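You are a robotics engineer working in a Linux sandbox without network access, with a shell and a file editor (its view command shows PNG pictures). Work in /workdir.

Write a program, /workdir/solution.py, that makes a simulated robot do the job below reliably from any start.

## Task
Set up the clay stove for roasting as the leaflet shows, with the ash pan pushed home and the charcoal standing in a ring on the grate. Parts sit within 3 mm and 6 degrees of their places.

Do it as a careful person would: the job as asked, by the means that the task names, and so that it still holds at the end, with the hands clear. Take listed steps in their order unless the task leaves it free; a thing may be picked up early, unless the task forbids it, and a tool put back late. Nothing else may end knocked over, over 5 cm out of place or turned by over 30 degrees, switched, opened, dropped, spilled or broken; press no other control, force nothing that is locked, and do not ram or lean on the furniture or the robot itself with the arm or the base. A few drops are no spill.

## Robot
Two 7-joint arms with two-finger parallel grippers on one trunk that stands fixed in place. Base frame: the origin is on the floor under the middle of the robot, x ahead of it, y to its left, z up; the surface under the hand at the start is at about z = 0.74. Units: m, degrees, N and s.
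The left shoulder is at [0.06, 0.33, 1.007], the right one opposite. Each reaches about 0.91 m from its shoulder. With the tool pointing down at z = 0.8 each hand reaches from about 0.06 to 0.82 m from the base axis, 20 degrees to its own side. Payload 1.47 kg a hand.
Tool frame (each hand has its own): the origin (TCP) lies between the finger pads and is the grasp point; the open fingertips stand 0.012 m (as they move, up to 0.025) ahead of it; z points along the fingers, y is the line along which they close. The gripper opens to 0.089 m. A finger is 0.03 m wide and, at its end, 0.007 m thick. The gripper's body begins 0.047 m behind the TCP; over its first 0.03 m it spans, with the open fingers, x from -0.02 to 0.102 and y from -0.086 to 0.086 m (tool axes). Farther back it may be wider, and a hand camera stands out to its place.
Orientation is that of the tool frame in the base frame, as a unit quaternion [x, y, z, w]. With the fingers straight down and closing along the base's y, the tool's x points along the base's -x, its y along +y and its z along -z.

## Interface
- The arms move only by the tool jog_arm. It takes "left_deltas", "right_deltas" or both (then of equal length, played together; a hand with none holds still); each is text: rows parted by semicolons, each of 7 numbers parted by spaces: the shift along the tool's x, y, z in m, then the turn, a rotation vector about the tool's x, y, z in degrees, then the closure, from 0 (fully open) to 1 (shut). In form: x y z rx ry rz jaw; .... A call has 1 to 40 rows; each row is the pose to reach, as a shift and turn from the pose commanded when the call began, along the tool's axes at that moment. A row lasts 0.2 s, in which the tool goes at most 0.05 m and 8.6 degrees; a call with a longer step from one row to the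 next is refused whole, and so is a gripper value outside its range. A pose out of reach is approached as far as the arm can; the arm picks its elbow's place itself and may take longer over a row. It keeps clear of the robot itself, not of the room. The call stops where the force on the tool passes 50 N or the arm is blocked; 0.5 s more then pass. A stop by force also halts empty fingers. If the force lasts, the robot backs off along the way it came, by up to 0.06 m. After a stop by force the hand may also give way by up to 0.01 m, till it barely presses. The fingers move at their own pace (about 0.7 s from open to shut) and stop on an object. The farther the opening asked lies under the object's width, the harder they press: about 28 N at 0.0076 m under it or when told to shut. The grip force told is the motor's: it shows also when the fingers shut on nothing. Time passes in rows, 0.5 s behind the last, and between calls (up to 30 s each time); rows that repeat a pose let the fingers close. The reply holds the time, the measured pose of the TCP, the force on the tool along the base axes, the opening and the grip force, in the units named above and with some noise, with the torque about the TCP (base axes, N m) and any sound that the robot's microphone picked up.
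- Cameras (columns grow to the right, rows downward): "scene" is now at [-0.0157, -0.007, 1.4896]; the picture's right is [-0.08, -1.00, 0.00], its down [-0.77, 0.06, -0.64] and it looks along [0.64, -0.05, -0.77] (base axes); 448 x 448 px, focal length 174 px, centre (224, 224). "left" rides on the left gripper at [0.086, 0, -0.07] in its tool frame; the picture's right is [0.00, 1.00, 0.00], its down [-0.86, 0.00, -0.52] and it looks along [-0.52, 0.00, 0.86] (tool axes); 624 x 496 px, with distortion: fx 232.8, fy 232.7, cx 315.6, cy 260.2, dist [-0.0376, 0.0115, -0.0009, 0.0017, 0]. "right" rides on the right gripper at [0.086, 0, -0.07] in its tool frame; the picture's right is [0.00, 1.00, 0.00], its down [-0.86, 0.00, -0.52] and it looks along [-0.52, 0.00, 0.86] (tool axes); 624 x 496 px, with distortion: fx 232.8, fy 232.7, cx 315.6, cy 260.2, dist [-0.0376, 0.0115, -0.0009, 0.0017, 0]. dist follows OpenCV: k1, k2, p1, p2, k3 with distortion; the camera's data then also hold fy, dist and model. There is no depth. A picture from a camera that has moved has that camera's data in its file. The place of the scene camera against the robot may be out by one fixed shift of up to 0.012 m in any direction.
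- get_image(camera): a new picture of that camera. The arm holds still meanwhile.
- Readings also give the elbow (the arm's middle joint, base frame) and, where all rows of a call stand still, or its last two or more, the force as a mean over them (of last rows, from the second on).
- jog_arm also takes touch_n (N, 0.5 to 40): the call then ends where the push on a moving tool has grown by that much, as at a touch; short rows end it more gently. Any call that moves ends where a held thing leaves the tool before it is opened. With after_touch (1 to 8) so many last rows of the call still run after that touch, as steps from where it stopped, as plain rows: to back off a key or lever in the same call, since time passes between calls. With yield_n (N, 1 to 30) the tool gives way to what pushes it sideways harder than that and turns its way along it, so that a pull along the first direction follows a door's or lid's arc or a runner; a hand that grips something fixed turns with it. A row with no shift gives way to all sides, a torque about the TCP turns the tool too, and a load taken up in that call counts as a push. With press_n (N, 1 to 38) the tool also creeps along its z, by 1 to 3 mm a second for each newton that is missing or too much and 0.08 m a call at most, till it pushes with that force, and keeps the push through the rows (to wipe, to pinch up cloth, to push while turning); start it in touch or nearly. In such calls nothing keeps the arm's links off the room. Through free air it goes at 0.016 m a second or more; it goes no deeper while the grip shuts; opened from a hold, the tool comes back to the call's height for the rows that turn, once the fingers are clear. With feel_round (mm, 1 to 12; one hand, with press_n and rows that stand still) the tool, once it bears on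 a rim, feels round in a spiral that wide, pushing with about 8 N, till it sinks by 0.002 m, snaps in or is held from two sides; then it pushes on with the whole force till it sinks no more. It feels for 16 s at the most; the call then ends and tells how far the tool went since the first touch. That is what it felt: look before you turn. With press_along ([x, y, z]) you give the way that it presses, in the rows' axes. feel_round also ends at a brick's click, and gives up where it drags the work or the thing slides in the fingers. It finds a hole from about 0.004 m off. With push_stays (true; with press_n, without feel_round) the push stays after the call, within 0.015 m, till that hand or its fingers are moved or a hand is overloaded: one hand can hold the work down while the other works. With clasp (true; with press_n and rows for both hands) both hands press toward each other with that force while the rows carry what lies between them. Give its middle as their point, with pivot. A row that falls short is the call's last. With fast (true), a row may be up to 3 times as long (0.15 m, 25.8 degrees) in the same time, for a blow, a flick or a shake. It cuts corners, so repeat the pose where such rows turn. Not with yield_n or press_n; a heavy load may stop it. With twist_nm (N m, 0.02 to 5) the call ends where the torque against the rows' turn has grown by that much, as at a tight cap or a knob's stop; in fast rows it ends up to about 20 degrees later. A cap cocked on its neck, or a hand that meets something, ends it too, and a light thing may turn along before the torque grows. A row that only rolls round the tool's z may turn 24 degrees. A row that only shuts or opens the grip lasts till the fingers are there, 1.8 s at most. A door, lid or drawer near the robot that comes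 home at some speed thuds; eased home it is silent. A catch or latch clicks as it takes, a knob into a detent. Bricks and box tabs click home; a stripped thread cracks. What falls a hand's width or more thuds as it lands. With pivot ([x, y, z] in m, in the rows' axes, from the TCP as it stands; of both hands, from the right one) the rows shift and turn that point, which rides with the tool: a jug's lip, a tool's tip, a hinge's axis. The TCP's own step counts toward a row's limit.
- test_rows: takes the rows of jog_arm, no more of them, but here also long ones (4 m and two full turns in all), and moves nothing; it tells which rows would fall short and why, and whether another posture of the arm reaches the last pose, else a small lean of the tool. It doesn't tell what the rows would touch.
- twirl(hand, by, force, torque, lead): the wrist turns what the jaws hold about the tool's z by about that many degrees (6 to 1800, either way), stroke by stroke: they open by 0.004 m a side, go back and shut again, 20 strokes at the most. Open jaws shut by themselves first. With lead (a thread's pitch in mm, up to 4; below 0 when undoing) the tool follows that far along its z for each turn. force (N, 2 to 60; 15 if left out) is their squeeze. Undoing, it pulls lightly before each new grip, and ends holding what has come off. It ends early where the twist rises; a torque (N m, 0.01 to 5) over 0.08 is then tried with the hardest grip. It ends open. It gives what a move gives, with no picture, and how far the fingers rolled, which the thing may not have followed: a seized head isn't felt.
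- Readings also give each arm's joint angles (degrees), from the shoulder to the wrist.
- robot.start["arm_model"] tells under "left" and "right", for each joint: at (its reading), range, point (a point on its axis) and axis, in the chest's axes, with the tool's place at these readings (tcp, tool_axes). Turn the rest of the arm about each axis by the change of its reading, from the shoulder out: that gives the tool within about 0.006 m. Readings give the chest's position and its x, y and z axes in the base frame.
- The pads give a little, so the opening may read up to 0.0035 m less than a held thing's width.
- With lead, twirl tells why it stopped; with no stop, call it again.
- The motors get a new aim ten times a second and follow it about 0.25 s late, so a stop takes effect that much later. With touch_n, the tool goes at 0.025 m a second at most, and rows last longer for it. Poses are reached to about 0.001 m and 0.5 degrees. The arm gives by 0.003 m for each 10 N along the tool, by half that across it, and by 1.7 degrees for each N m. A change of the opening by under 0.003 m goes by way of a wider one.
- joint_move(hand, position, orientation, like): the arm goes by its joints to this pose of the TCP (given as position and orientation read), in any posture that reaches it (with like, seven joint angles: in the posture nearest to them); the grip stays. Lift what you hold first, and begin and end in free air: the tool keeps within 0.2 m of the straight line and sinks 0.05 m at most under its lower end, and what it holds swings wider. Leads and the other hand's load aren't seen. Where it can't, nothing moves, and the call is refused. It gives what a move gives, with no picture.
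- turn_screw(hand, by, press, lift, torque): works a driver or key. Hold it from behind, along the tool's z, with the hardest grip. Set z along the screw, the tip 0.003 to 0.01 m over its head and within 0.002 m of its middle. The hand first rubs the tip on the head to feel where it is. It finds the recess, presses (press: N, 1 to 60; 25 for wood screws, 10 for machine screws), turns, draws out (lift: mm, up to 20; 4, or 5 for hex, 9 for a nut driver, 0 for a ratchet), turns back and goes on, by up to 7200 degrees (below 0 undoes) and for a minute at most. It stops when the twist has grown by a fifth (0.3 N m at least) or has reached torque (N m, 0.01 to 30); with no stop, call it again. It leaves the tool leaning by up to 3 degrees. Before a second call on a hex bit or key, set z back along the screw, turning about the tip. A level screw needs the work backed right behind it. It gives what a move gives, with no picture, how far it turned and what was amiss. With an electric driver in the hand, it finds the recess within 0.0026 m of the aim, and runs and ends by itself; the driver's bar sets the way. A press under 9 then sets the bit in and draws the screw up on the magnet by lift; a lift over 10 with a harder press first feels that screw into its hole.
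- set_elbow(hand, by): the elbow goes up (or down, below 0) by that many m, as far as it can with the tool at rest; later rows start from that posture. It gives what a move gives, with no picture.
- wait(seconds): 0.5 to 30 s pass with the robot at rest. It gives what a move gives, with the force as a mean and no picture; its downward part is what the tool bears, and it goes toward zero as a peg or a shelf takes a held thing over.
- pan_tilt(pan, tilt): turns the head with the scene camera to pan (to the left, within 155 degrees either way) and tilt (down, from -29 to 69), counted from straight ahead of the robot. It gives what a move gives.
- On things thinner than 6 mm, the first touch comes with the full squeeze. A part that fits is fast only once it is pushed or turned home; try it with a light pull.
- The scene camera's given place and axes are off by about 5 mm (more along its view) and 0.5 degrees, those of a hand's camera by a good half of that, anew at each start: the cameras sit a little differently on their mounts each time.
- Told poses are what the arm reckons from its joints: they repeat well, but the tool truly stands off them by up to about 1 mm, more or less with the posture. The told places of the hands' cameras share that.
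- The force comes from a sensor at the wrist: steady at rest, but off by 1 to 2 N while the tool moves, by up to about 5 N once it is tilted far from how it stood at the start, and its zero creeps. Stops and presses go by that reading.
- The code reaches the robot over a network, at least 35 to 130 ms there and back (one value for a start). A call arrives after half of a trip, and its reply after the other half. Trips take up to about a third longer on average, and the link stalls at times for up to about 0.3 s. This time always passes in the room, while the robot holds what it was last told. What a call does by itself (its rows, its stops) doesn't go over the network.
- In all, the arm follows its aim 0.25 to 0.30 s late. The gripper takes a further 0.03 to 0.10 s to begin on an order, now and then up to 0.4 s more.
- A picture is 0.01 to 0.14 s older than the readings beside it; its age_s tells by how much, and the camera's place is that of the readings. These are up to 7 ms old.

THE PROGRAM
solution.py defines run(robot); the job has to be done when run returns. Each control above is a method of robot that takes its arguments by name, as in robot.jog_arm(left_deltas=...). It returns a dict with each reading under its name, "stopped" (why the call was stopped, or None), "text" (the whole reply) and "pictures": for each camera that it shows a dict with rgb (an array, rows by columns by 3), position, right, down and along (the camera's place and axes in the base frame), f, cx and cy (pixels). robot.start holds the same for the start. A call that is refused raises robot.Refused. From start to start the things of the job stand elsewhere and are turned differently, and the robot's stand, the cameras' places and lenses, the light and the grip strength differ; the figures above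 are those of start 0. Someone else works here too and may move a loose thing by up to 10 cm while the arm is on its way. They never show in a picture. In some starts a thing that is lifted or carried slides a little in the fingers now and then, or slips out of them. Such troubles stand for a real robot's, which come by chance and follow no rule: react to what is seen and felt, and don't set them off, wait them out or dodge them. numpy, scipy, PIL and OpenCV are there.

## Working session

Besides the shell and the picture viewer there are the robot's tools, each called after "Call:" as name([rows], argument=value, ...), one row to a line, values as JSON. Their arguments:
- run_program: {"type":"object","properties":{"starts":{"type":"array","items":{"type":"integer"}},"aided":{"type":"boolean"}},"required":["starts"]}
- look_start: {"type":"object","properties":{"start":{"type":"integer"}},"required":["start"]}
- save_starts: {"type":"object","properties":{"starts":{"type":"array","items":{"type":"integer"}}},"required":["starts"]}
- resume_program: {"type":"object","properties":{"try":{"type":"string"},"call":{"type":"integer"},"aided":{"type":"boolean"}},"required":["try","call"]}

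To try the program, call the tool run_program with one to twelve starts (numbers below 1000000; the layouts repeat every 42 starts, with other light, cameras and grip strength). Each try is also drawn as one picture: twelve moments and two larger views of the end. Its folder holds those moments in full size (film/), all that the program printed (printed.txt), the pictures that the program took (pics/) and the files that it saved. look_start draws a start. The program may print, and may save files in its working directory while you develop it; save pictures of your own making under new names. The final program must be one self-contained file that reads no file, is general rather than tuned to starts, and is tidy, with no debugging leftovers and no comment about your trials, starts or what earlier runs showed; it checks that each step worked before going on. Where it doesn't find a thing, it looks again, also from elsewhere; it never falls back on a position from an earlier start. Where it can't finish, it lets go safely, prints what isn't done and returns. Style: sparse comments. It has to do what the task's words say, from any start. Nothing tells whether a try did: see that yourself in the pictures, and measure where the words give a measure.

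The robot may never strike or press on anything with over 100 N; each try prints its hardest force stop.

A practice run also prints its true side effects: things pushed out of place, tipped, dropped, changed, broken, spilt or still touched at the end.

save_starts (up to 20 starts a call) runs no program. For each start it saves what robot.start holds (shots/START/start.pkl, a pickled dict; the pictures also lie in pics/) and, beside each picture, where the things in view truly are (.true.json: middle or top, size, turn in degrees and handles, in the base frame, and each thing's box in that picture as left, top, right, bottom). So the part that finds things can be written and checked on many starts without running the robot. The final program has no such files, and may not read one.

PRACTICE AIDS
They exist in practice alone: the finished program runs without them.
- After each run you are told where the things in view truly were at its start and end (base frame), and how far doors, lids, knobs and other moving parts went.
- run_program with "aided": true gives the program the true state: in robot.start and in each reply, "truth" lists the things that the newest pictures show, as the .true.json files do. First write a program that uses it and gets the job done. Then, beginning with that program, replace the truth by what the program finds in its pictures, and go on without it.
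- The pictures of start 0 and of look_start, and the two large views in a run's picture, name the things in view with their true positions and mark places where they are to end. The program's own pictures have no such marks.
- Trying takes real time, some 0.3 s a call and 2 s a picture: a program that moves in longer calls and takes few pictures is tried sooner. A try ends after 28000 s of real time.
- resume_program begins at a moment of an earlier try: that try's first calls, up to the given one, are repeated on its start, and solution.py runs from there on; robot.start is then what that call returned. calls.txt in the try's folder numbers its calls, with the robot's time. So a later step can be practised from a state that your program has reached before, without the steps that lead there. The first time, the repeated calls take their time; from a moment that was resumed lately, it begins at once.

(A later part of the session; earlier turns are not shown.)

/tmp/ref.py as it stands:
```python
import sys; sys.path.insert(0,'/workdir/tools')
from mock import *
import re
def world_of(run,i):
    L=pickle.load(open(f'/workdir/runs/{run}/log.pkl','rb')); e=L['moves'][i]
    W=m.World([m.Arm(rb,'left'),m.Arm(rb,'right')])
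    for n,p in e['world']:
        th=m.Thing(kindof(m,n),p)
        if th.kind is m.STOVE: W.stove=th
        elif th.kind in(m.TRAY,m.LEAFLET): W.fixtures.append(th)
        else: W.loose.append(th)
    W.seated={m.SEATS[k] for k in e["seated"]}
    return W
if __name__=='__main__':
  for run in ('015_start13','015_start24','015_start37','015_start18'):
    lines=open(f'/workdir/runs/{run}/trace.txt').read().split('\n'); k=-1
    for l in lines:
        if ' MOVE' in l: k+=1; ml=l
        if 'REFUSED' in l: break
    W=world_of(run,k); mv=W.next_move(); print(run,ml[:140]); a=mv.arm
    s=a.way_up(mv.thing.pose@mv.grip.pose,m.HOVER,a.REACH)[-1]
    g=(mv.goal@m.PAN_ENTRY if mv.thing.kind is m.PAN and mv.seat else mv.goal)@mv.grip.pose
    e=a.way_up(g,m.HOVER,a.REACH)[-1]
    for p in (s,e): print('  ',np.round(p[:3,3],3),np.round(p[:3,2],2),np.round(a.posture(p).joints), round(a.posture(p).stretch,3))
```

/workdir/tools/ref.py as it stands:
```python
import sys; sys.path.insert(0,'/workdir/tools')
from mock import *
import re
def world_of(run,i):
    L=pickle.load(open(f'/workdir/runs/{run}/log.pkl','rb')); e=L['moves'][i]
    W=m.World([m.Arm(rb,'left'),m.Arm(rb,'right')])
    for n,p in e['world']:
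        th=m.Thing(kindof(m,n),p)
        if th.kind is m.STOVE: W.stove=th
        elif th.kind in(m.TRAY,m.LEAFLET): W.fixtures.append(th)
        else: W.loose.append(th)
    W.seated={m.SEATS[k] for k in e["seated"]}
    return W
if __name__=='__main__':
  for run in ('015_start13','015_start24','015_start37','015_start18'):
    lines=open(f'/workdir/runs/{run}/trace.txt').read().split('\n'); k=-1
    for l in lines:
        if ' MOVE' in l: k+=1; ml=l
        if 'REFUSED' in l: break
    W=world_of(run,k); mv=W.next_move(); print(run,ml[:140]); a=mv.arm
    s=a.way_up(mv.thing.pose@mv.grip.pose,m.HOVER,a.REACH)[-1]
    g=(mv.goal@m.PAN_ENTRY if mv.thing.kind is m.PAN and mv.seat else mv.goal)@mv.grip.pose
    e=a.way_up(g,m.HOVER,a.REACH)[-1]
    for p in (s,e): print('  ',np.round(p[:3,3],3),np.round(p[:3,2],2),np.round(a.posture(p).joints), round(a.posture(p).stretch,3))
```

```bash
cd /workdir && cat src/s6_job.py
```

```text
# ---------------------------------------------------------------- the job

CAMERA = np.array([0.086, 0.0, -0.07])
PARKING = ((0.28, 0.58, 1.15), -90, 0)
ROUNDS = ([((0.42, 0.15, 1.15), 150, -20), ((0.74, 0.06, 1.16), 158, -25), ((0.74, 0.40, 1.16), 180, -25), PARKING],
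          [((0.45, 0.48, 1.17), -90, -10), ((0.48, 0.12, 1.14), 90, -10), ((0.82, 0.20, 1.16), 170, -30), PARKING],
          [((0.30, 0.05, 1.13), 130, -25), ((0.60, -0.05, 1.16), 145, -25), ((0.65, 0.55, 1.15), -160, -25), PARKING])
DOOR_TRIES = ((0, 0), (0, 4), (0, 8), (2.5, 0), (-2.5, 0), (0, -2.5), (0, 12), (0, 16), (4.5, 1), (-4.5, 1), (2.5, 4), (-2.5, 4))
SEEN_SEATED = {PAN: handle_edges, BRIQUETTE: briquette_top, REST: rest_top}


def lookout(arm, eye, yaw, pitch):
    """The tool's pose for a camera place that is given for the left arm."""
    return tool_pose(np.multiply(eye, (1, arm.side, 1)), arm.side * yaw, pitch) @ frame(-CAMERA)


def holding(arm, grip):
    return max(0.0012, grip.width - 0.007) < arm.width < grip.width + 0.007


def misfit(thing, seat_pose):
    """How far a part is from its seat, as a share of what is allowed."""
    turn = 0 if thing.kind is REST else wrap(thing.yaw - yaw_of(seat_pose), thing.kind.period)
    return max(apart(thing.place, seat_pose[:3, 3]) / 0.003, abs(turn) / 6)


class Job:
    def __init__(self, robot):
        self.robot = robot
        self.arms = [Arm(robot, name) for name in ('left', 'right')]
        self.world = World(self.arms)
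        self.attempts = Counter()
        self.stove_seen_by = None
        self.setbacks = 0

    def park(self, arm):
        pose = lookout(arm, *PARKING)
        if not np.allclose(arm.pose, pose):
            arm.rise()
            arm.travel(pose)

    def use(self, arm):
        for other in self.arms:
            if other is not arm:
                self.park(other)
        arm.rise()

    def overlook(self, arm, place):
        """A picture from straight above a place."""
        self.use(arm)
        arm.grip(FULL_WIDTH)
        poses = [tool_pose((*place[:2], TRAVEL + 0.1), yaw, -25) @ frame(-CAMERA) for yaw in range(0, 360, 15)]
        arm.travel(min(poses, key=lambda pose: strain(arm, pose) - pose[:3, 1] @ arm.pose[:3, 1]))
        return arm.look()

    def survey(self):
        """Finds everything anew, looking from further places while something is missing."""
        world = self.world
        views = {arm: [] if arm.seats else [arm.look(self.robot.start['pictures'][arm.name])] for arm in self.arms}
        for count, lookouts in enumerate(ROUNDS):
            for arm in self.arms:
                self.use(arm)
                arm.grip(FULL_WIDTH)
                for place in lookouts:
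                    arm.travel(lookout(arm, *place))
                    views[arm].append(arm.look())
                if not arm.calibrated:
                    arm.mount, arm.calibrated = calibrate(views[arm])[0], True
                    for view in views[arm]:
                        view.remount(arm.mount)
            if count < min(self.setbacks // 2, len(ROUNDS) - 1):
                continue
            survey = Survey([view for arm in self.arms for view in views[arm]])
            if not self.find_stove(survey):
                continue
            survey.hide(world.stove)
            leaflet = survey.leaflet()
            if leaflet:
                survey.hide(leaflet)
            world.fixtures = survey.find_trays() + ([leaflet] if leaflet else [])
            if self.find_parts(survey, 0.7 - 0.05 * count) and leaflet:
                return
        if world.stove is None:
            raise Trouble('the stove was not found')

    def find_stove(self, survey):
        world = self.world
        stove = survey.stove(world.stove.yaw if world.stove else 0, world.bare_pins())
        if stove is None:
            return False
        for arm in sorted(self.arms, key=lambda arm: apart(arm.shoulder, stove.place)):
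            if world.stove:
                break
            view = self.overlook(arm, stove.place)
            world.stove = facing_door(refit(stove, [view], SNUG, (4, 2))[0], view)
            stove, self.stove_seen_by = world.stove or stove, arm
        else:
            if world.stove is None:
                return False
        world.stove = stove
        return True

    def find_parts(self, survey, least):
        """Lists the parts that are not seated yet, and tells whether none is missing."""
        world = self.world
        world.loose = []
        if any(self.attempts[seat] for seat in SEATS):
            self.inspect(min(self.arms, key=lambda arm: apart(arm.shoulder, world.stove.place)))
        wanted = Counter(seat.kind for seat in world.vacant()) - Counter(thing.kind for thing in world.loose)
        for kind, find in ((PAN, survey.pan), (GRATE, survey.grate), (GRILL, survey.grill)):
            thing, share = find() if wanted[kind] else (None, 0)
            if share > least - 0.22:
                world.loose.append(thing)
        for kind in (REST, BRIQUETTE):
            for thing, share in survey.pieces(kind) if wanted[kind] else ():
                taken = np.vstack([other.bulks() for other in world.things() if other.kind not in (TRAY, GRILL)])
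                if wanted[kind] and share > least and beside(thing.middle()[None, :2] @ (1, 1j), taken).min() > 0.003:
                    world.loose.append(thing)
                    wanted[kind] -= 1
        return len(world.loose) == len(world.vacant())

    def see_stove(self, arm, view, screens=()):
        world = self.world
        pins = world.bare_pins()
        screens = [*screens, *(world.sitting(seat) for seat in world.seated if seat.kind in (REST, GRILL))]
        screens = [Thing(GRILL_METAL, screen.pose) if screen.kind is GRILL else screen for screen in screens]
        stove, share = refit(world.stove, [view], (0.003, 0.003, 0, 0, 0, 0.02 if pins else 0), (8, 4, 2), screens,
                             lambda eye: stove_edges(eye, pins))
        if share < 0.4:
            raise Trouble('the stove is not where it was')
        world.stove, self.stove_seen_by = stove, arm

    def inspect(self, arm, newest=None):
        """Looks into the stove and notes which of the uppermost parts sit well, and which have to be set again."""
        world = self.world
        tried = [seat for seat in SEATS if self.attempts[seat]]
        kind = tried[-1].kind
        view = self.overlook(arm, carried(world.stove.pose, np.array([0, -0.08 if kind is PAN else 0, 0])))
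        self.see_stove(arm, view)
        seats = [seat for seat in tried if seat.kind in ((BRIQUETTE, REST) if kind is REST else (kind,))]
        world.loose = [thing for thing in world.loose if world.seat_under(thing) not in seats]
        for seat in seats:
            sitting = world.sitting(seat)
            leeway = (0.004, 0.004, 0, 0, 0, 0 if seat.kind in (PAN, REST) else 0.15)
            thing, share = refit(sitting, [view], leeway, (6, 3, 2), edges=SEEN_SEATED.get(seat.kind))
            present = share > (0.3 if seat in world.seated else 0.65)
            allowed = 0.92 if seat in world.seated and seat is not newest else min(0.92, 0.5 + 0.12 * self.attempts[seat])
            world.seated.discard(seat)
            if present and misfit(thing, sitting.pose) < allowed:
                world.seated.add(seat)
            elif present:
                world.loose.append(thing)

    def take(self, move):
        """Grips a thing where a close look shows it and returns it, or None if it turns out to be the other way up."""
        arm, grip, thing = move.arm, move.grip, move.thing
        self.use(arm)
        arm.grip(opening_for(grip, thing))
        arm.descend(thing.pose @ grip.pose, HOVER, TABLE + 0.2)
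        view = arm.look()
        if thing.kind is STOVE:
            self.see_stove(arm, view)
            thing = self.world.stove
        else:
            inside = thing.place[2] > TRAY_RIM + 0.03 or self.world.in_door(thing)
            turns = (0, 20, -20) if thing.kind is BRIQUETTE and not thing.lying else (0,)
            leeway = (0.004, 0.004, 0.002 * thing.lying, 0, 0, 0 if thing.kind is REST and not thing.lying else 0.1)
            fits = [refit(Thing(thing.kind, thing.pose @ upright((0, 0, 0), turn)), [view], leeway, (12, 6, 3, 2),
                          edges=SEEN_SEATED.get(thing.kind) if inside else None) for turn in turns]
            thing, share = max(fits, key=lambda fitted: fitted[1])
            if share < 0.45:
                raise Trouble(f'the {thing.kind.name} is not where it was')
            if thing.kind is REST and not inside and hole_down(thing, [view], [view.free]) is not thing:
                self.world.listed(move.thing).pose = thing.pose @ end_over_end(REST)
                return None
        target = thing.pose @ grip.pose
        if arm.probe(4, shifted(target, (HOVER - 0.005) * UP), target) and arm.pose[2, 3] > target[2, 3] + 0.004:
            raise Trouble(f'the fingers met something over the {thing.kind.name}')
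        arm.grip(0)
        if not holding(arm, grip):
            raise Trouble(f'the fingers missed the {thing.kind.name}')
        return thing

    def drag(self, move):
        arm, world = move.arm, self.world
        stove = self.take(move)
        end = blend(stove.pose, move.goal, 1.07)
        count = math.ceil(max(apart(stove.place, end[:3, 3]) / 0.008, abs(wrap(yaw_of(end) - stove.yaw)) / 3))
        try:
            arm.follow([blend(stove.pose, end, step / count) @ move.grip.pose for step in range(1, count + 1)])
        finally:
            world.stove = Thing(STOVE, upright((*move.goal[:2, 3], TABLE), yaw_of(arm.pose @ inverse(move.grip.pose))))
        arm.grip(move.grip.width + SPARE)
        if not self.find_stove(Survey([self.overlook(arm, move.goal[:3, 3])])):
            raise Trouble('the stove is not where it was dragged to')
        self.stove_seen_by = arm

    def in_hand(self, move, held, view):
        """The pose in the tool's frame of the thing that it holds, as the picture shows it."""
        kind, best, most = move.thing.kind, held, 0.35
        slides = [way * length for length in (0.005, 0.01, 0.015) for way in (UP, -view.tool[2, :3])]
        for slide in [np.zeros(3), *slides]:
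            guess = shifted(held, slide)
            values, share = fit([view], handle_end if kind is PAN else kind.edges, lambda x, view: view.tool @ twist(x) @ guess,
                                (0.001, 0.0004, 0.003, 0.003, 0.006, 0.03 if kind is GRATE else 0.003), (8, 4, 2))
            if share > most:
                best, most = twist(values) @ guess, share + 0.05
        return best

    def set_down(self, move, held):
        """Carries the held thing over its goal, takes a last look and lowers it."""
        arm, seat, goal, world = move.arm, move.seat, move.goal, self.world
        kind = move.thing.kind
        arm.descend(goal @ move.grip.pose, hover_over(kind, goal, seat), TABLE + 0.24)
        if not holding(arm, move.grip):
            raise Trouble(f'the {kind.name} slipped out')
        if seat:
            view = arm.look()
            held = self.in_hand(move, held, view)
            local = inverse(world.stove.pose) @ goal
            self.see_stove(arm, view, [Thing(kind, view.tool @ held)])
            goal = world.stove.pose @ local
        self.lower(move, goal @ inverse(held))

    def lower(self, move, target):
        """Feels the way down to the tool's target and lets go once the held thing stands there."""
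        arm, kind = move.arm, move.thing.kind
        above = shifted(target, max(0.003, arm.pose[2, 3] - target[2, 3] - 0.005) * UP)
        touched = arm.probe(3, above, shifted(target, -0.012 * UP))
        if touched and arm.pose[2, 3] > target[2, 3] + 0.0025:
            touched = arm.probe(5, shifted(target, -0.012 * UP))
        on_pin = move.seat and kind is REST
        if on_pin and touched and arm.pose[2, 3] > target[2, 3] + 0.0025:
            arm.feel_home()
        if not touched or arm.pose[2, 3] > target[2, 3] + (0.0035 if on_pin else 0.012):
            raise Trouble(f'the {kind.name} did not come down on its place')
        arm.grip(move.grip.width + PLAY)
        arm.rise()

    def push_in(self, move, held, inside):
        """Feeds the held pan's nose through the door, levels the pan on the sill and pushes it to its stop."""
        arm, grip = move.arm, move.grip
        home = self.world.sitting(move.seat).pose
        if not inside:
            arm.descend(home @ PAN_ENTRY @ grip.pose, HOVER, TABLE + 0.24)
            held = self.in_hand(move, held, arm.look())
            entry = home @ PAN_ENTRY @ inverse(held)
            if not holding(arm, grip) or (arm.probe(4, entry) and arm.pose[2, 3] > entry[2, 3] + 0.016):
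                raise Trouble('the ash pan did not get to the door')

        def depth():
            return (inverse(home) @ arm.pose @ held)[1, 3]

        for goal, enough in ((-0.1, -0.104), (0.008, -0.004)):
            for side, up in DOOR_TRIES:
                stations = [home @ frame((side / 1000, y, up / 1000)) @ PAN_LIFT @ inverse(held) for y in (depth(), max(depth(), goal))]
                arm.probe(4, *stations)
                if depth() > enough:
                    break
                arm.slide(shifted(arm.pose, -0.008 * home[:3, 1]))
            else:
                arm.slide(shifted(arm.pose, (PAN_ENTRY[1, 3] - depth()) * home[:3, 1]))
                raise Trouble('the ash pan did not go in')
            arm.slide(home @ frame((side / 1000, depth() - 0.003, 0)) @ inverse(held))
            arm.slide(shifted(arm.pose, PAN_LIFT[:3, 3] if goal < 0 else 0))
        arm.probe(3, shifted(arm.pose, 0.007 * home[:3, 1]))
        arm.grip(grip.width + PLAY)
        arm.slide(arm.pose @ frame((0, 0, -0.03)))

    def carry(self, move):
        arm, world, kind = move.arm, self.world, move.thing.kind
        inside = world.in_door(move.thing) or (move.seat is not None and move.seat is world.seat_under(move.thing))
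        if move.seat and kind in (PAN, GRATE, GRILL) and self.stove_seen_by is not arm and (kind is PAN or not inside):
            local = inverse(world.stove.pose) @ move.goal
            self.see_stove(arm, self.overlook(arm, world.stove.place))
            move = move._replace(goal=world.stove.pose @ local)
        thing = self.take(move)
        if thing is None:
            return
        held = inverse(arm.pose) @ thing.pose
        if world.leans(move.thing) and not thing.lying and arm.heft() > 2.5:
            world.wedged.append(thing.place)
            raise Trouble(f'the {kind.name} is stuck fast')
        self.attempts[move.seat] += 1
        try:
            if not inside:
                arm.rise(hover_over(kind, thing.pose, None))
            if not holding(arm, move.grip):
                raise Trouble(f'the {kind.name} slipped out')
            if kind is PAN and move.seat:
                self.push_in(move, held, inside)
            elif inside:
                arm.slide(shifted(arm.pose, 0.003 * UP))
                self.lower(move, thing.pose @ inverse(move.thing.pose) @ move.goal @ inverse(held))
            else:
                self.set_down(move, held)
        except Trouble:
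            if arm.opening == 0 and holding(arm, move.grip) and not inside:
                arm.rise()
                self.set_down(move._replace(goal=thing.pose, seat=None), held)
            raise
        world.loose.remove(world.listed(move.thing))
        if move.seat:
            world.seated.add(move.seat)
            self.inspect(arm, move.seat)
        else:
            world.loose.append(Thing(kind, move.goal))

    def let_go(self):
        for arm in self.arms:
            if arm.opening == 0:
                if arm.width > 0.002:
                    arm.probe(3, shifted(arm.pose, (TABLE + 0.025 - arm.pose[2, 3]) * UP))
                arm.grip(min(FULL_WIDTH, arm.width + SPARE))
            arm.rise()

    def work(self):
        world, fresh, known = self.world, False, False
        for _ in range(45):
            move = None
            try:
                if not known:
                    self.let_go()
                    self.survey()
                    fresh = known = True
                if not world.vacant():
                    return
                move = world.next_move()
                if move is None and fresh:
                    return
                if move is None:
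                    raise Trouble(f'there is no way on with the {world.vacant()[0].kind.name}')
                fresh = False
                (self.drag if move.thing.kind is STOVE else self.carry)(move)
                self.setbacks = 0
            except Trouble as trouble:
                print(f'Looking again, as {trouble}.')
                known = False
                self.setbacks += 1
                if move:
                    world.failures[move.arm, move.grip] += 0.7 * self.setbacks
                if self.setbacks > 5:
                    return


def run(robot):
    job = Job(robot)
    job.work()
    try:
        job.let_go()
        for arm in job.arms:
            job.park(arm)
    except Trouble as trouble:
        print(f'The hands could not be parked: {trouble}.')
    missing = Counter(seat.kind.name for seat in job.world.vacant())
    print('Not in place: ' + ', '.join(f'{count} {name}' for name, count in missing.items()) if missing else 'The stove is set up.')
```

```bash
cd /workdir && cat src/s0_head.py src/s1_arm.py; cat /tmp/d17.py
```

```text
"""Sets up the clay stove: ash pan, grate, ring of charcoal, pot rests and grill."""
import itertools
import math
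from collections import Counter, namedtuple
from collections.abc import Callable
from dataclasses import dataclass, replace
from functools import cached_property, lru_cache

import cv2
import numpy as np
from scipy import ndimage
from scipy.spatial.transform import Rotation

TABLE = 0.740
TRAY_FLOOR = 0.745
TRAY_RIM = 0.754
TRAVEL = 1.025
HOVER = 0.05
FULL_WIDTH = 0.0887
UP = np.array([0.0, 0.0, 1.0])


class Trouble(Exception):
    """A step did not work out; the job looks again and goes on from what it finds."""


# ---------------------------------------------------------------- geometry

def heading(angle):
    return np.array([math.cos(math.radians(angle)), math.sin(math.radians(angle)), 0.0])


def bearing(vector):
    return math.degrees(math.atan2(vector[1], vector[0]))


def wrap(angle, period=360.0):
    return (angle + period / 2) % period - period / 2


def apart(a, b):
    return math.hypot(a[0] - b[0], a[1] - b[1])


def unit(vector):
    return vector / (math.sqrt(vector @ vector) + 1e-12)


def cross(a, b):
    return np.array([a[1] * b[2] - a[2] * b[1], a[2] * b[0] - a[0] * b[2], a[0] * b[1] - a[1] * b[0]])


def spin(axis, angle):
    x, y, z = axis
    c, s = math.cos(angle), math.sin(angle)
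    t = 1 - c
    return np.array([[t * x * x + c, t * x * y - s * z, t * x * z + s * y],
                     [t * x * y + s * z, t * y * y + c, t * y * z - s * x],
                     [t * x * z - s * y, t * y * z + s * x, t * z * z + c]])


def frame(position=(0, 0, 0), axes=np.eye(3)):
    pose = np.eye(4)
    pose[:3, :3], pose[:3, 3] = axes, position
    return pose


def upright(position, yaw=0.0):
    return frame(position, spin(UP, math.radians(yaw)))


def tool_pose(position, yaw, pitch=0.0):
    """Fingers down with the camera behind them as seen along yaw; pitch swings them forward."""
    axes = spin(UP, math.radians(yaw)) @ spin((0, -1, 0), math.radians(pitch))
    return frame(position, axes @ np.diag([-1.0, 1.0, -1.0]))


def twist(values):
    angle = math.sqrt(values[3] ** 2 + values[4] ** 2 + values[5] ** 2)
    return frame(values[:3], spin(np.asarray(values[3:]) / angle, angle) if angle else np.eye(3))


def inverse(pose):
    return frame(-pose[:3, :3].T @ pose[:3, 3], pose[:3, :3].T)


def shifted(pose, by):
    return frame(pose[:3, 3] + by, pose[:3, :3])


def nudged(pose, values):
    """The pose after a twist along the base's axes, about its own origin."""
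    return frame(pose[:3, 3] + values[:3], twist(values)[:3, :3] @ pose[:3, :3])


def carried(pose, points):
    return points @ pose[:3, :3].T + pose[:3, 3]


def blend(start, end, share):
    turn = Rotation.from_matrix(start[:3, :3].T @ end[:3, :3]).as_rotvec()
    return shifted(start @ twist(np.r_[0, 0, 0, share * turn]), share * (end[:3, 3] - start[:3, 3]))


def between(start, end, pace):
    """Poses from start to end, at most pace and 7 degrees apart."""
    turn = Rotation.from_matrix(start[:3, :3].T @ end[:3, :3]).magnitude()
    count = max(1, math.ceil(np.linalg.norm(end[:3, 3] - start[:3, 3]) / pace), math.ceil(math.degrees(turn) / 7))
    return [blend(start, end, step / count) for step in range(1, count + 1)]


def yaw_of(pose):
    return bearing(pose[:3, 0])


def tilt_of(pose):
    return math.degrees(math.acos(np.clip(pose[2, 2], -1, 1)))


def polygon(radius, sides, turn=0.0, centre=(0, 0)):
    angles = np.radians(turn) + 2 * np.pi * np.arange(sides) / sides
    return np.c_[np.cos(angles), np.sin(angles)] * radius + centre


def rectangle(x0, x1, y0, y1):
    return np.array([[x0, y0], [x1, y0], [x1, y1], [x0, y1]], float)


def at_height(outline, z):
    return np.c_[outline, np.full(len(outline), z)]


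def fingertip(width):
    return math.sqrt(0.055 ** 2 - (width / 2 - 0.009) ** 2) - 0.0299


@lru_cache(maxsize=None)
def hand_parts(width):
    """The gripper as pairs of rectangles in the tool frame, each pair bounding one convex part."""
    half, tip = width / 2, fingertip(width)
    finger = [((tip, 0.015, half, half + 0.007), (tip - 0.010, 0.015, half, half + 0.007)),
              ((tip - 0.009, 0.008, half, half + 0.014), (tip - 0.040, 0.008, half, half + 0.014)),
              ((tip - 0.010, 0.015, half, half + 0.008), (tip - 0.040, 0.015, half, half + 0.008)),
              ((tip - 0.038, 0.008, half + 0.004, half + 0.019), (tip - 0.062, 0.008, half + 0.004, half + 0.052)),
              ((tip - 0.040, 0.018, half + 0.004, half + 0.017), (-0.065, 0.018, 0.014, 0.03)),
              ((tip - 0.062, 0.008, 0.03, half + 0.053), (-0.095, 0.008, 0.03, 0.056))]
    parts = [[at_height(rectangle(-x, x, side * y0, side * y1), z) for z, x, y0, y1 in pair]
             for pair in finger for side in (1, -1)]
    body = [((-0.047, -0.02, 0.02, 0.05), (-0.062, -0.037, 0.037, 0.055)),
            ((-0.062, -0.037, 0.037, 0.055), (-0.135, -0.037, 0.037, 0.055)),
            ((-0.080, -0.058, -0.03, 0.018), (-0.135, -0.058, -0.03, 0.018)),
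            ((-0.135, -0.042, 0.042, 0.042), (-0.200, -0.042, 0.042, 0.042)),
            ((-0.063, 0.075, 0.095, 0.015), (-0.085, 0.055, 0.113, 0.015)),
            ((-0.085, 0.055, 0.113, 0.015), (-0.140, 0.037, 0.085, 0.015))]
    return parts + [[at_height(rectangle(x0, x1, -y, y), z) for z, x0, x1, y in pair] for pair in body]


# ---------------------------------------------------------------- arms

Posture = namedtuple('Posture', 'joints wrist forearm stretch')


class Arm:
    """One arm: what it can reach, its moves, and the pose it was last told to take."""

    UPPER, FORE, REACH, WRIST, OFFSET = 0.2977, 0.3512, 0.6485, 0.2468, 0.076

    def __init__(self, robot, name):
        self.robot, self.name = robot, name
        self.side = 1 if name == 'left' else -1
        self.shoulder = np.add(robot.start['chest position'], robot.start['arm_model'][name]['point'][0])
        self.note(robot.start)
        self.pose, self.opening, self.tare = self.measured, FULL_WIDTH, self.load
        self.mount, self.calibrated, self.seats = np.eye(4), False, []

    def note(self, reply):
        axes = Rotation.from_quat(reply[f'{self.name}_orientation']).as_matrix()
        self.measured = frame(reply[f'{self.name}_position'], axes)
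        self.width, self.joints = reply[f'{self.name}_width'], np.array(reply[f'{self.name}_joint angles'])
        self.load = -reply[f'{self.name}_wrist_force'][2]
        return reply['stopped']

    def posture(self, pose, reach=REACH):
        """Roughly the elbow-up posture that takes the tool to pose, or None if it is out of reach."""
        x, z = pose[:3, 0], pose[:3, 2]
        flange = pose[:3, 3] - self.WRIST * z - self.shoulder
        out = unit(flange - (flange @ z) * z)
        wrist = flange - self.OFFSET * out
        stretch = math.sqrt(wrist @ wrist)
        roll = math.degrees(math.atan2(cross(out, x) @ z, out @ x))
        if not 0.19 < stretch < reach or abs(roll) > 172:
            return None
        bend = math.acos((stretch ** 2 - self.UPPER ** 2 - self.FORE ** 2) / (2 * self.UPPER * self.FORE))
        rise = math.atan2(self.FORE * math.sin(bend), self.UPPER + self.FORE * math.cos(bend))
        lean = math.acos(wrist[2] / stretch) - rise - 0.177
        nod = math.acos(wrist @ z / stretch) - (bend - rise + 0.222)
        joints = np.r_[-self.side * bearing(wrist), np.degrees([lean, 0, bend + 0.4, 0, nod]), -self.side * roll]
        return Posture(joints, wrist + self.shoulder, z * math.cos(nod) + out * math.sin(nod), stretch)

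    def way_up(self, pose, hover, reach=0.644):
        """Stations from hover straight over pose to travelling height, drawn in where the reach demands."""
        inward = -heading(bearing(pose[:3, 3] - self.shoulder))
        climb = max(hover, TRAVEL - pose[2, 3])
        stations, back = [], 0.0
        for rise in np.linspace(hover, climb, 1 + math.ceil((climb - hover) / 0.06)):
            while not self.posture(shifted(pose, inward * back + UP * rise), 0.63 if stations else reach):
                back += 0.006
                if back > 0.12 or not stations:
                    return None
            stations.append(shifted(pose, inward * back + UP * rise))
        return stations

    def travel(self, pose):
        posture = self.posture(pose)
        if posture is None:
            raise Trouble(f'the {self.name} hand cannot reach there')
        if not self.by_joints(pose, posture):
            self.slide(*self.detour(pose, posture))
            self.by_joints(pose, posture)

    def by_joints(self, pose, posture):
        try:
            reply = self.robot.joint_move(hand=self.name, position=pose[:3, 3].tolist(), like=posture.joints.tolist(),
                                          orientation=Rotation.from_matrix(pose[:3, :3]).as_quat().tolist())
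        except self.robot.Refused:
            return False
        self.arrive(pose, self.note(reply))
        return True

    def detour(self, pose, posture):
        """Stations to pose at an easy reach, turning the way round that the wrist's roll allows."""
        change = posture.joints - self.joints
        needed = self.side * (change[6] - change[0])
        turn = math.radians(needed + wrap(bearing(pose[:3, 1]) - bearing(self.pose[:3, 1]) - needed))
        unturned, stations = frame(pose[:3, 3], spin(UP, -turn) @ pose[:3, :3]), []
        for share in np.arange(1, 6) / 6:
            station = nudged(blend(self.pose, unturned, share), np.r_[0, 0, 0, share * turn * UP])
            flange = station[:3, 3] - self.WRIST * station[:3, 2] - self.shoulder
            out = math.hypot(*flange[:2])
            stations.append(shifted(station, (np.clip(out, 0.42, 0.6) - out) * heading(bearing(flange))))
        return stations + [pose]

    def arrive(self, pose, stopped):
        if stopped or np.linalg.norm(self.measured[:3, 3] - pose[:3, 3]) > 0.012:
            self.pose = self.measured
            raise Trouble(f'a thing slipped out of the {self.name} hand' if stopped and 'left the tool' in stopped else
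                          f'the {self.name} arm stopped short')
        self.pose = pose

    def jog(self, poses, **options):
        """Plays poses as rows from the commanded one and tells why it stopped, if it did."""
        rows = []
        for pose in poses:
            step = inverse(self.pose) @ pose
            turn = Rotation.from_matrix(step[:3, :3]).as_rotvec(degrees=True)
            rows.append(' '.join(f'{value:.5f}' for value in (*step[:3, 3], *turn, 1 - self.opening / FULL_WIDTH)))
        try:
            return self.note(self.robot.jog_arm(**{f'{self.name}_deltas': '; '.join(rows)}, **options))
        except self.robot.Refused as refusal:
            raise Trouble(f'a move of the {self.name} arm was refused') from refusal

    def path(self, stations, pace):
        return [pose for start, end in zip([self.pose, *stations], stations) for pose in between(start, end, pace)]

    def slide(self, *stations):
        self.follow(self.path(stations, 0.035))

    def follow(self, poses):
        for first in range(0, len(poses), 40):
            rows = poses[first:first + 40]
            self.arrive(rows[-1], self.jog(rows))

    def probe(self, force, *stations):
        """A slow move through the stations that ends at a touch; tells whether there was one."""
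        stopped = self.jog(self.path(stations, 0.01), touch_n=force)
        if not stopped or "row's line" not in stopped:
            self.arrive(stations[-1], stopped)
            return False
        poses = [self.pose] + self.path(stations, 0.0003)
        self.pose = min(poses, key=lambda pose: np.linalg.norm(pose[:3, 3] - self.measured[:3, 3]))
        return True

    def feel_home(self):
        """Presses down and feels round until what the hand holds sinks into place."""
        self.jog([self.pose] * 3, press_n=8, feel_round=3, press_along=(-self.pose[2, :3]).tolist())
        self.pose = self.measured

    def rise(self, straight=HOVER):
        if self.pose[2, 3] < TRAVEL - 0.003:
            ways = (self.way_up(self.pose, hover, self.REACH) for hover in (straight, 0.002))
            self.slide(*next(filter(None, ways), [shifted(self.pose, 0.1 * UP)]))

    def descend(self, pose, hover, free):
        """Down to hover over pose: briskly while the tool is above the height free, then feeling its way."""
        stations = self.way_up(pose, hover, self.REACH)
        if not stations:
            raise Trouble(f'the {self.name} hand cannot reach there')
        self.travel(stations[-1])
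        brisk = [station for station in stations[-2::-1] if station[2, 3] > free]
        wary = stations[-2::-1][len(brisk):]
        if brisk:
            self.slide(*brisk)
        if wary and self.probe(5, *wary):
            raise Trouble('something is in the way')
        self.tare = self.load

    def heft(self):
        """The weight that a short lift takes up."""
        self.slide(shifted(self.pose, 0.006 * UP))
        return self.load - self.tare

    def grip(self, opening):
        if opening != self.opening:
            self.opening = opening
            self.jog([self.pose])

    def look(self, picture=None):
        picture = picture or self.robot.get_image(camera=self.name)['pictures'][self.name]
        told = camera_pose(picture)
        self.seats.append(inverse(self.measured) @ told)
        seat = np.median(self.seats, 0)
        seat = frame(seat[:3, 3], Rotation.from_matrix(seat[:3, :3]).as_matrix())
        return View(picture, told @ inverse(seat), self.width, self.mount)
import sys; sys.path.insert(0,'/workdir/tools')
from ref import *
W=world_of('021_start17',1); mv=W.next_move(); a=mv.arm
for s in a.way_up(mv.goal@m.PAN_ENTRY@mv.grip.pose,m.HOVER,a.REACH):
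    n=m.carried(s@m.inverse(mv.grip.pose),np.array([0,.089,0])); print(round(n[2],3),round(m.apart(n,W.stove.place),3))
```

```bash
cd /workdir && cat src/s3_things.py; cat tools/mock.py tools/mockall.sh
```

```text
# ---------------------------------------------------------------- the things

@dataclass(frozen=True, eq=False)
class Kind:
    """A sort of thing, in a frame at the middle of its foot.

    period is the turn after which it looks the same, solids are its convex parts, and bulks are upright
    obstacles around it: rows of two ends on top, a radius and, for a ring wall, the ring's radius.
    """
    name: str
    period: float
    edges: Callable
    solids: list
    bulks: list


@dataclass(eq=False)
class Thing:
    kind: Kind
    pose: np.ndarray

    @property
    def place(self):
        return self.pose[:3, 3]

    @property
    def yaw(self):
        return yaw_of(self.pose)

    @property
    def lying(self):
        return tilt_of(self.pose) > 50

    def solids(self):
        return [carried(self.pose, solid) for solid in self.kind.solids]

    def middle(self):
        return self.solids()[0].mean(0)

    def top(self):
        return np.vstack(self.solids())[:, 2].max()

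    def bulks(self):
        rows = np.array(self.kind.bulks, float)
        a, b = carried(self.pose, rows[:, :3]), carried(self.pose, rows[:, 3:6])
        tops = np.full(len(rows), self.top()) if self.lying else b[:, 2]
        return np.c_[a[:, :2], b[:, :2], rows[:, 6:], tops]


def block(outline, z0, z1):
    return np.vstack([at_height(outline, z0), at_height(outline, z1)])


def post(radius, top, centre=(0, 0), ring=0.0):
    return (*centre, top, *centre, top, radius, ring)


def bar(start, end, radius, top):
    return (*start, top, *end, top, radius, 0)


PINS = polygon(0.0875, 3, 90)
HEXAGON = polygon(0.0178, 6, 30)
BORE = loop(polygon(0.0039, 12), 0.0547, DARK)
HANDLE = rectangle(-0.0087, 0.0087, -0.0885, -0.0637)
PAN_BODY = rectangle(-0.028, 0.028, -0.031, 0.089)
PAN_MOUTH = loop(rectangle(-0.0251, 0.0251, -0.0281, 0.0862), 0.0254, DARK)
GRATE_HOLES = np.vstack([loop(polygon(0.0033, 8, 0, hole), 0.0128, DARK)
                         for hole in np.vstack([polygon(0.024, 6), polygon(0.0468, 12)])])
GRILL_RING = np.vstack([loop(polygon(0.0981, 48), 0.0026, EITHER), loop(polygon(0.079, 48), 0.002, EITHER)])
GRILL_BARS = np.arange(-4, 5) * 0.017
GRILL_TAB = block(rectangle(-0.016, 0.016, -0.004, 0.004), 0, 0.028)
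TRAY_OUTLINE = rectangle(-0.128, 0.128, -0.168, 0.168)
BOARD = np.array([[-0.208, -0.075, 0.002], [0.208, -0.075, 0.002], [0.208, 0.075, 0.265], [-0.208, 0.075, 0.265]])


def stove_edges(eye, pins=PINS):
    return np.vstack([loop(polygon(0.0776, 60), 0.1498, DARK), prism(polygon(0.0984, 60), 0.1325, 0.148, eye, CLAY)] +
                     [prism(polygon(0.0037, 8, 0, pin), 0.150, 0.159, eye, PLAIN) for pin in pins])


def pan_edges(eye):
    return np.vstack([PAN_MOUTH if eye[2] > 0.045 else prism(PAN_BODY, 0, 0.026, eye, EITHER), handle_edges(eye)])


def grate_edges(eye):
    return np.vstack([prism(polygon(0.0636, 48), 0.004, 0.013, eye, CLAY), GRATE_HOLES])


def briquette_edges(eye):
    outline = prism(HEXAGON, 0, 0.0547, eye, DARK)
    return np.vstack([outline, BORE]) if 0.08 < eye[2] < 0.2 else outline


def briquette_top(eye):
    return np.vstack([loop(HEXAGON, 0.0547, COAL), BORE])


def handle_edges(eye):
    return prism(HANDLE, 0.0023, 0.0257, eye, CLAY)


def handle_end(eye):
    return prism(HANDLE.clip(max=(1, -0.088)), 0.0023, 0.0262, eye, CLAY)


def rest_edges(eye):
    edges = prism(polygon(0.012, 20), 0, 0.0236, eye, CLAY)
    edges[:, [0, 1, 3, 4]] *= 1 - 4.6 * edges[:, [2, 2, 5, 5]]
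    return edges


def rest_top(eye):
    edges = rest_edges(eye)
    return edges[edges[:, 2] > 0.02]


def grill_edges(eye):
    rows = [GRILL_RING]
    for y in GRILL_BARS:
        x = math.sqrt(0.074 ** 2 - y ** 2)
        rows += [lines((-x, y + side * 0.0018, 0.003), (x, y + side * 0.0018, 0.003), (0, side, 0), EITHER) for side in (1, -1)]
    return np.vstack(rows)


def tray_edges(eye):
    return loop(TRAY_OUTLINE, 0.0134, DARK)


def leaflet_edges(eye):
    ends = np.roll(BOARD, -1, 0)
    return lines(BOARD, ends, (BOARD + ends) / 2 - BOARD.mean(0), EITHER)


STOVE = Kind('stove', 360, stove_edges,
             [np.vstack([at_height(polygon(0.075, 24), 0), block(polygon(0.0995, 24), 0.13, 0.15)])],
             [post(0.011, 0.150, ring=0.088), post(0.077, 0.075)] + [post(0.004, 0.162, pin) for pin in PINS])
PAN = Kind('ash pan', 360, pan_edges, [block(PAN_BODY, 0, 0.026), block(HANDLE, 0.002, 0.026)],
           [bar((x, -0.022), (x, 0.08), 0.0105, 0.026) for x in (-0.018, 0, 0.018)] + [bar((0, -0.082), (0, -0.03), 0.01, 0.026)])
GRATE = Kind('grate', 60, grate_edges, [block(polygon(0.064, 24), 0, 0.013), block(polygon(0.009, 8), 0.013, 0.034)],
             [post(0.064, 0.013), post(0.009, 0.034)])
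BRIQUETTE = Kind('briquette', 60, briquette_edges, [block(HEXAGON, 0, 0.055)], [(0, 0, 0, 0, 0, 0.055, 0.0175, 0)])
REST = Kind('pot rest', 20, rest_edges, [block(polygon(0.0123, 12), 0, 0.024)], [(0, 0, 0, 0, 0, 0.024, 0.0125, 0)])
GRILL = Kind('grill', 180, grill_edges, [block(polygon(0.098, 24), 0, 0.004), GRILL_TAB],
             [post(0.098, 0.004), bar((-0.013, 0), (0.013, 0), 0.005, 0.028)])
GRILL_METAL = replace(GRILL, solids=[GRILL_TAB] + [block(rectangle(-0.07, 0.07, y - 0.002, y + 0.002), 0, 0.004) for y in GRILL_BARS] +
                      [block(np.vstack([polygon(radius, 24)[[k - 1, k]] for radius in (0.079, 0.098)]), 0, 0.004) for k in range(24)])
TRAY = Kind('tray', 180, tray_edges, [block(TRAY_OUTLINE, 0, 0.014)],
            [bar(a, b, 0.005, 0.014) for a, b in zip(0.975 * TRAY_OUTLINE, 0.975 * np.roll(TRAY_OUTLINE, 1, 0))] +
            [bar((x, -0.125), (x, 0.125), 0.042, 0.005) for x in (-0.08, -0.027, 0.027, 0.08)])
LEAFLET = Kind('leaflet', 360, leaflet_edges, [np.vstack([BOARD, at_height(BOARD[2:, :2], 0)])],
               [bar((-0.21, y), (0.21, y), 0.015, 0.265 * (y + 0.09) / 0.15) for y in np.arange(-0.07, 0.075, 0.02)])


def tipped(kind, axis, angle):
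    """The pose of a thing that is tipped about a level axis and rests on the floor, its middle over the origin."""
    axes = spin(axis, math.radians(angle))
    corners = kind.solids[0] @ axes.T
    return frame((*-corners.mean(0)[:2], -corners[:, 2].min()), axes)


def end_over_end(kind):
    return tipped(kind, (1, 0, 0), 180)


def halfway(kind):
    """The pose from which one tipping stands a thing up: on its side or, for the pan, on its nose."""
    return tipped(kind, (1, 0, 0), -90) if kind is PAN else tipped(kind, (0, 1, 0), 90)


PAN_ON_TABLE = [tipped(PAN, (0, 1, 0), angle) for angle in (0, 180, 90, -90)]


def refit(thing, views, leeway, reaches, screens=(), edges=None):
    """The thing where these pictures show it, and how well it fits; screens are things that hide parts of them."""
    masks = [view.free & (1 - view.cover([solid for screen in screens for solid in screen.solids()])) for view in views]
    values, share = fit(views, edges or thing.kind.edges, lambda x, view: nudged(thing.pose, x), leeway, reaches, masks)
    return Thing(thing.kind, nudged(thing.pose, values)), share


def hole_down(rest, views, masks):
    """The pot rest, turned end over end if the pictures show its hole at the top or its foot without one."""
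    other = Thing(REST, rest.pose @ end_over_end(REST))
    rings = at_height(np.vstack([polygon(0.002, 8), polygon(0.0085, 8)]), 0)
    evidence = 0.0
    for (view, mask), (end, sign) in itertools.product(zip(views, masks), ((rest, 1), (other, -1))):
        eye = carried(inverse(end.pose), view.eye)
        pixels = view.project(carried(end.pose, rings))[None]
        if unit(eye)[2] < -0.4 and view.read(mask, pixels, False).all():
            light = view.read(view.colours, pixels)[0, :, 0] + 5
            evidence += sign * (0.82 - light[:8].mean() / np.median(light[8:])) * (unit(eye)[2] / np.linalg.norm(eye)) ** 2
    return other if evidence < 0 else rest
import sys; sys.path.insert(0,'/workdir/tools')
from data import *
import time,types,math
m=module()
L=pickle.load(open('/workdir/dev/layouts.pkl','rb'))
KINDS={'clay stove':m.STOVE,'ash pan':m.PAN,'clay grate':m.GRATE,'charcoal briquette':m.BRIQUETTE,'pot rest':m.REST,'round grill':m.GRILL,'charcoal tray':m.TRAY,'grill tray':m.TRAY}
st=pickle.load(open('/workdir/shots/0/start.pkl','rb')); rb=types.SimpleNamespace(start=st)
def build(k,rng=None):
    W=m.World([m.Arm(rb,'left'),m.Arm(rb,'right')])
    for t in L[k]:
        if t['name'] not in KINDS: continue
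        th=m.Thing(KINDS[t['name']],tpose(m,t))
        if th.kind is m.STOVE: W.stove=th
        elif th.kind is m.TRAY: W.fixtures.append(th)
        else: W.loose.append(th)
        if t['name']=='grill tray': W.fixtures.append(m.Thing(m.LEAFLET,m.upright((0.875 if t['centre'][0]<.644 else .925,t['centre'][1]+.02,.74),-90)))
    for kind,n in((m.BRIQUETTE,6),(m.REST,3)):
        while sum(t.kind is kind for t in W.loose)<n:
            for d in np.arange(.18,.3,.01):
                th=m.Thing(kind,m.upright(W.stove.place+d*m.heading(m.bearing(W.stove.place)),0))
                if m.gaps(th.solids()[0]+(0,0,.004),m.Scene(W.things()).bulks).min()>.005: break
            W.loose.append(th)
    return W
def pitch(P): return round(math.degrees(math.acos(min(1,-P[2,2]))))
def play(W,verbose=False):
    out=[]; s0=W.stove; worst=0
    for i in range(40):
        if not W.vacant(): break
        t=time.time(); mv=W.next_move(); worst=max(worst,time.time()-t)
        if mv is None: out.append('STUCK-'+W.vacant()[0].kind.name); break
        c={m.STOVE:'S',m.PAN:'P',m.GRATE:'G',m.BRIQUETTE:'B',m.REST:'R',m.GRILL:'L'}[mv.thing.kind]
        p=pitch(mv.thing.pose@mv.grip.pose)
        out.append((c if mv.seat or c=='S' else '~'+c.lower())+mv.arm.name[0]+(str(p) if p else ''))
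        if verbose: print(out[-1],np.round(mv.thing.place[:2],3),round(mv.thing.yaw),'->',np.round(mv.goal[:2,3],3),round(m.yaw_of(mv.goal)),round(mv.cost,1),round(time.time()-t,1))
        if c=='S': W.stove=m.Thing(m.STOVE,m.blend(W.stove.pose,mv.goal,.96)); continue
        W.loose.remove(min(W.loose,key=lambda t:m.apart(t.middle(),mv.thing.middle())))
        if mv.seat: W.seated.add(mv.seat)
        else: W.loose.append(m.Thing(mv.thing.kind,mv.goal))
    return f"{m.apart(s0.place,W.stove.place)*100:.0f}cm {m.wrap(W.stove.yaw-s0.yaw):.0f}d {worst:.0f}s "+' '.join(out)
if __name__=='__main__':
    ks=[int(a) for a in sys.argv[1:]]
    for k in ks: print(k,play(build(k),len(ks)==1),flush=True)
export OMP_NUM_THREADS=1
python /workdir/tools/mock.py $(seq 0 2 41) > /tmp/o0 2>&1 & python /workdir/tools/mock.py $(seq 1 2 41) > /tmp/o1 2>&1; wait; sort -n /tmp/o0 /tmp/o1
```

```bash
cd /workdir && python /tmp/d17.py; bash tools/mockall.sh > /tmp/mock_before.txt; cat /tmp/mock_before.txt
```

```text
0.807 0.108
0.853 0.101
0.899 0.097
0.945 0.089
0.991 0.084
0 0cm 0d 1s ~br15 Pl28 Gl15 Bl30 Br Br15 Bl ~bl Br ~bl Br Rr Rr Rr15 Lr
1 19cm -10d 1s ~bl ~br Sr Pl28 Gl Bl Br Bl Bl Bl Bl Rr Rr Rr15 Lr
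2 9cm 19d 1s Sl ~pl30 Pr28 Gl Bl Bl Bl Bl Bl Bl Rr15 Rr15 Rr15 Lr
3 12cm -67d 2s ~br ~br Sl ~pl15 Pr28 Gl Bl Br Bl Br Bl Bl Rr Rr Rr Lr
4 0cm 0d 1s ~rr Pl28 Gl15 Br Br Br ~bl42 Br ~bl Br ~bl Br Rr Rr15 ~rr Rr15 Lr
5 0cm 0d 1s ~bl15 ~pl Pl28 Gl15 Bl15 Bl Bl Bl Bl Bl Rl Rl15 Rl15 Ll
6 11cm 0d 1s ~rr15 Sl ~pl30 Pr28 Gl Bl15 Bl Bl Br Bl ~bl15 Bl Rr Rr Rr Lr
7 7cm 10d 1s ~br Sl Pr38 Gl Bl Br Bl Br Bl Bl Rr15 Rr Rr15 Lr
8 0cm 0d 1s Pl28 Gl15 Bl Bl15 Bl Bl Bl Bl Rr15 Rr Rr15 Lr
9 16cm 58d 1s ~bl Sl Sl ~pl Pl28 Gl Bl15 Bl Bl Bl Bl Br Rr15 Rr Rr15 Lr
10 0cm 0d 1s ~rl15 ~pl Pr28 Gl Bl Bl15 Bl Bl Bl Bl Rl Rr Rr15 Lr
11 5cm -10d 1s Sl ~pl Pr28 Gl15 Bl15 Bl Bl Bl Bl Bl Rr Rr30 Rr30 Lr15
12 0cm 0d 1s ~br ~pl Pl28 Gl15 Br Br Br Br ~bl Br ~bl Br Rr Rr Rr15 Lr
13 4cm 10d 9s ~bl Sl ~pl30 Pl28 Gl Bl15 Bl Bl Bl ~bl30 Bl ~bl30 Br Rr Rr Rr Lr
14 0cm 0d 1s ~pl Pl28 Gl Bl Bl Bl15 Bl Bl ~br30 Br Rr15 Rr Rr15 Lr
15 10cm -77d 3s ~bl ~bl Sl Pr28 Gl Bl15 Bl Bl Bl Bl ~bl15 Bl Rl Rl Rl15 Ll30
16 7cm 10d 9s ~rl ~bl Sl ~pl Pl28 Gl Bl Bl Bl Bl Bl ~bl15 Bl Rl Rl Rl15 Lr15
17 0cm -48d 1s Sl Pr28 Gl Bl Bl Bl Bl Bl ~bl30 Br Rr Rr Rr Lr
18 5cm 67d 4s ~rr Sr ~pl Pl28 Gl Bl Br Bl Bl ~br15 Bl ~br30 Br Rr Rr Rr15 Lr
19 12cm 0d 1s ~bl15 ~rr Sr ~pl Pr28 Gl15 Bl15 Bl Bl Bl Bl Bl Rr Rr Rr Lr
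20 9cm -67d 2s Sl ~pl Pr28 Gl Bl15 Bl Bl Bl Bl ~bl15 Bl Rr15 Rr15 Rr15 Lr15
21 5cm 10d 2s ~bl Sl ~pl Pl28 Gl Bl30 Bl Bl Bl Bl Bl Rr Rr15 Rr15 Lr15
22 7cm 10d 2s ~bl15 Sl ~pl15 Pl28 Gl Bl15 Bl Bl Bl Bl Bl Rl Rr15 Rl15 Lr15
23 0cm 0d 1s ~pl Pr28 Gl Bl15 Bl Bl Bl Bl Bl Rr Rl Rl15 Lr15
24 0cm 19d 1s Sl ~pl42 Pr28 Gl15 Bl Br15 Bl Bl Bl Bl Rr Rr Rr15 Lr
25 2cm -77d 2s Sl Pl28 Gl Bl15 Bl Bl Bl Bl ~bl15 Br Rr15 Rr15 Rr15 Lr
26 0cm 77d 2s Sr ~pl42 Pr28 Gl Br Bl Bl Bl Bl ~br30 Br Rr Rr Rr Lr
27 6cm 67d 3s ~rl Sl ~pl Pr28 Gl Br30 Bl Bl Bl Bl Bl Rr Rr Rr15 Lr
28 4cm 10d 2s Sl ~pl15 Pl28 Gl15 Bl15 Bl Bl Bl Bl Bl Rr Rr15 Rl15 Lr15
29 4cm 0d 2s Sl ~pl Pl28 Gl Bl15 Br Bl30 Bl Bl Bl Rr15 Rr15 Rr30 Lr15
30 6cm 67d 2s ~rr Sl ~pl Pr28 Gl Bl15 Bl Bl30 Bl Bl Bl Rr Rr Rr15 Lr
31 12cm 10d 2s ~br Sr Pr28 Gl Br Bl Bl Br Bl ~bl Bl Rr Rr Rr Lr
32 9cm 96d 2s Sr ~pl Pr28 Gl Br15 Bl15 Bl Bl Bl ~bl42 Br Rl Rr Rr Lr
33 0cm 0d 3s ~pl15 Pr28 Gl Bl15 Bl Bl Bl ~bl15 Bl ~bl15 Bl Rl Rr15 Rr15 Lr15
34 20cm 10d 1s ~br Sr ~pl15 Pl28 Gl Bl Bl Br Br Br Bl Rr Rr Rr30 Lr
35 0cm 0d 1s ~rr15 ~pl15 Pr28 Gl Bl Bl Bl Bl Bl ~bl15 Bl Rr Rr Rr15 Lr
36 0cm 0d 1s Pr28 Gl15 Br Br Br30 Br Br ~bl Br Rr Rr15 Rr15 Lr
37 14cm 77d 2s ~bl ~br Sr Pr38 Gl15 Bl Br Bl Bl Bl Bl Rr Rr Rr15 Lr
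38 14cm -67d 3s ~br Sr15 Pr28 Gl15 Br Br Br Bl Br ~bl Br Rr Rr Rr15 Lr
39 9cm 29d 2s ~pl Sl Pl28 Gl Bl15 Bl Bl Bl Bl Bl Rl Rl Rr30 Lr30
40 9cm -77d 2s ~bl15 Sl Pl38 Gl Bl Br Bl Bl Bl ~br30 Br Rr15 Rr Rr15 Lr
41 14cm -96d 4s ~br30 ~br Sl ~pl30 Pl28 Gl Bl Br Bl Br Bl Bl Rr Rr Rr15 Lr
```

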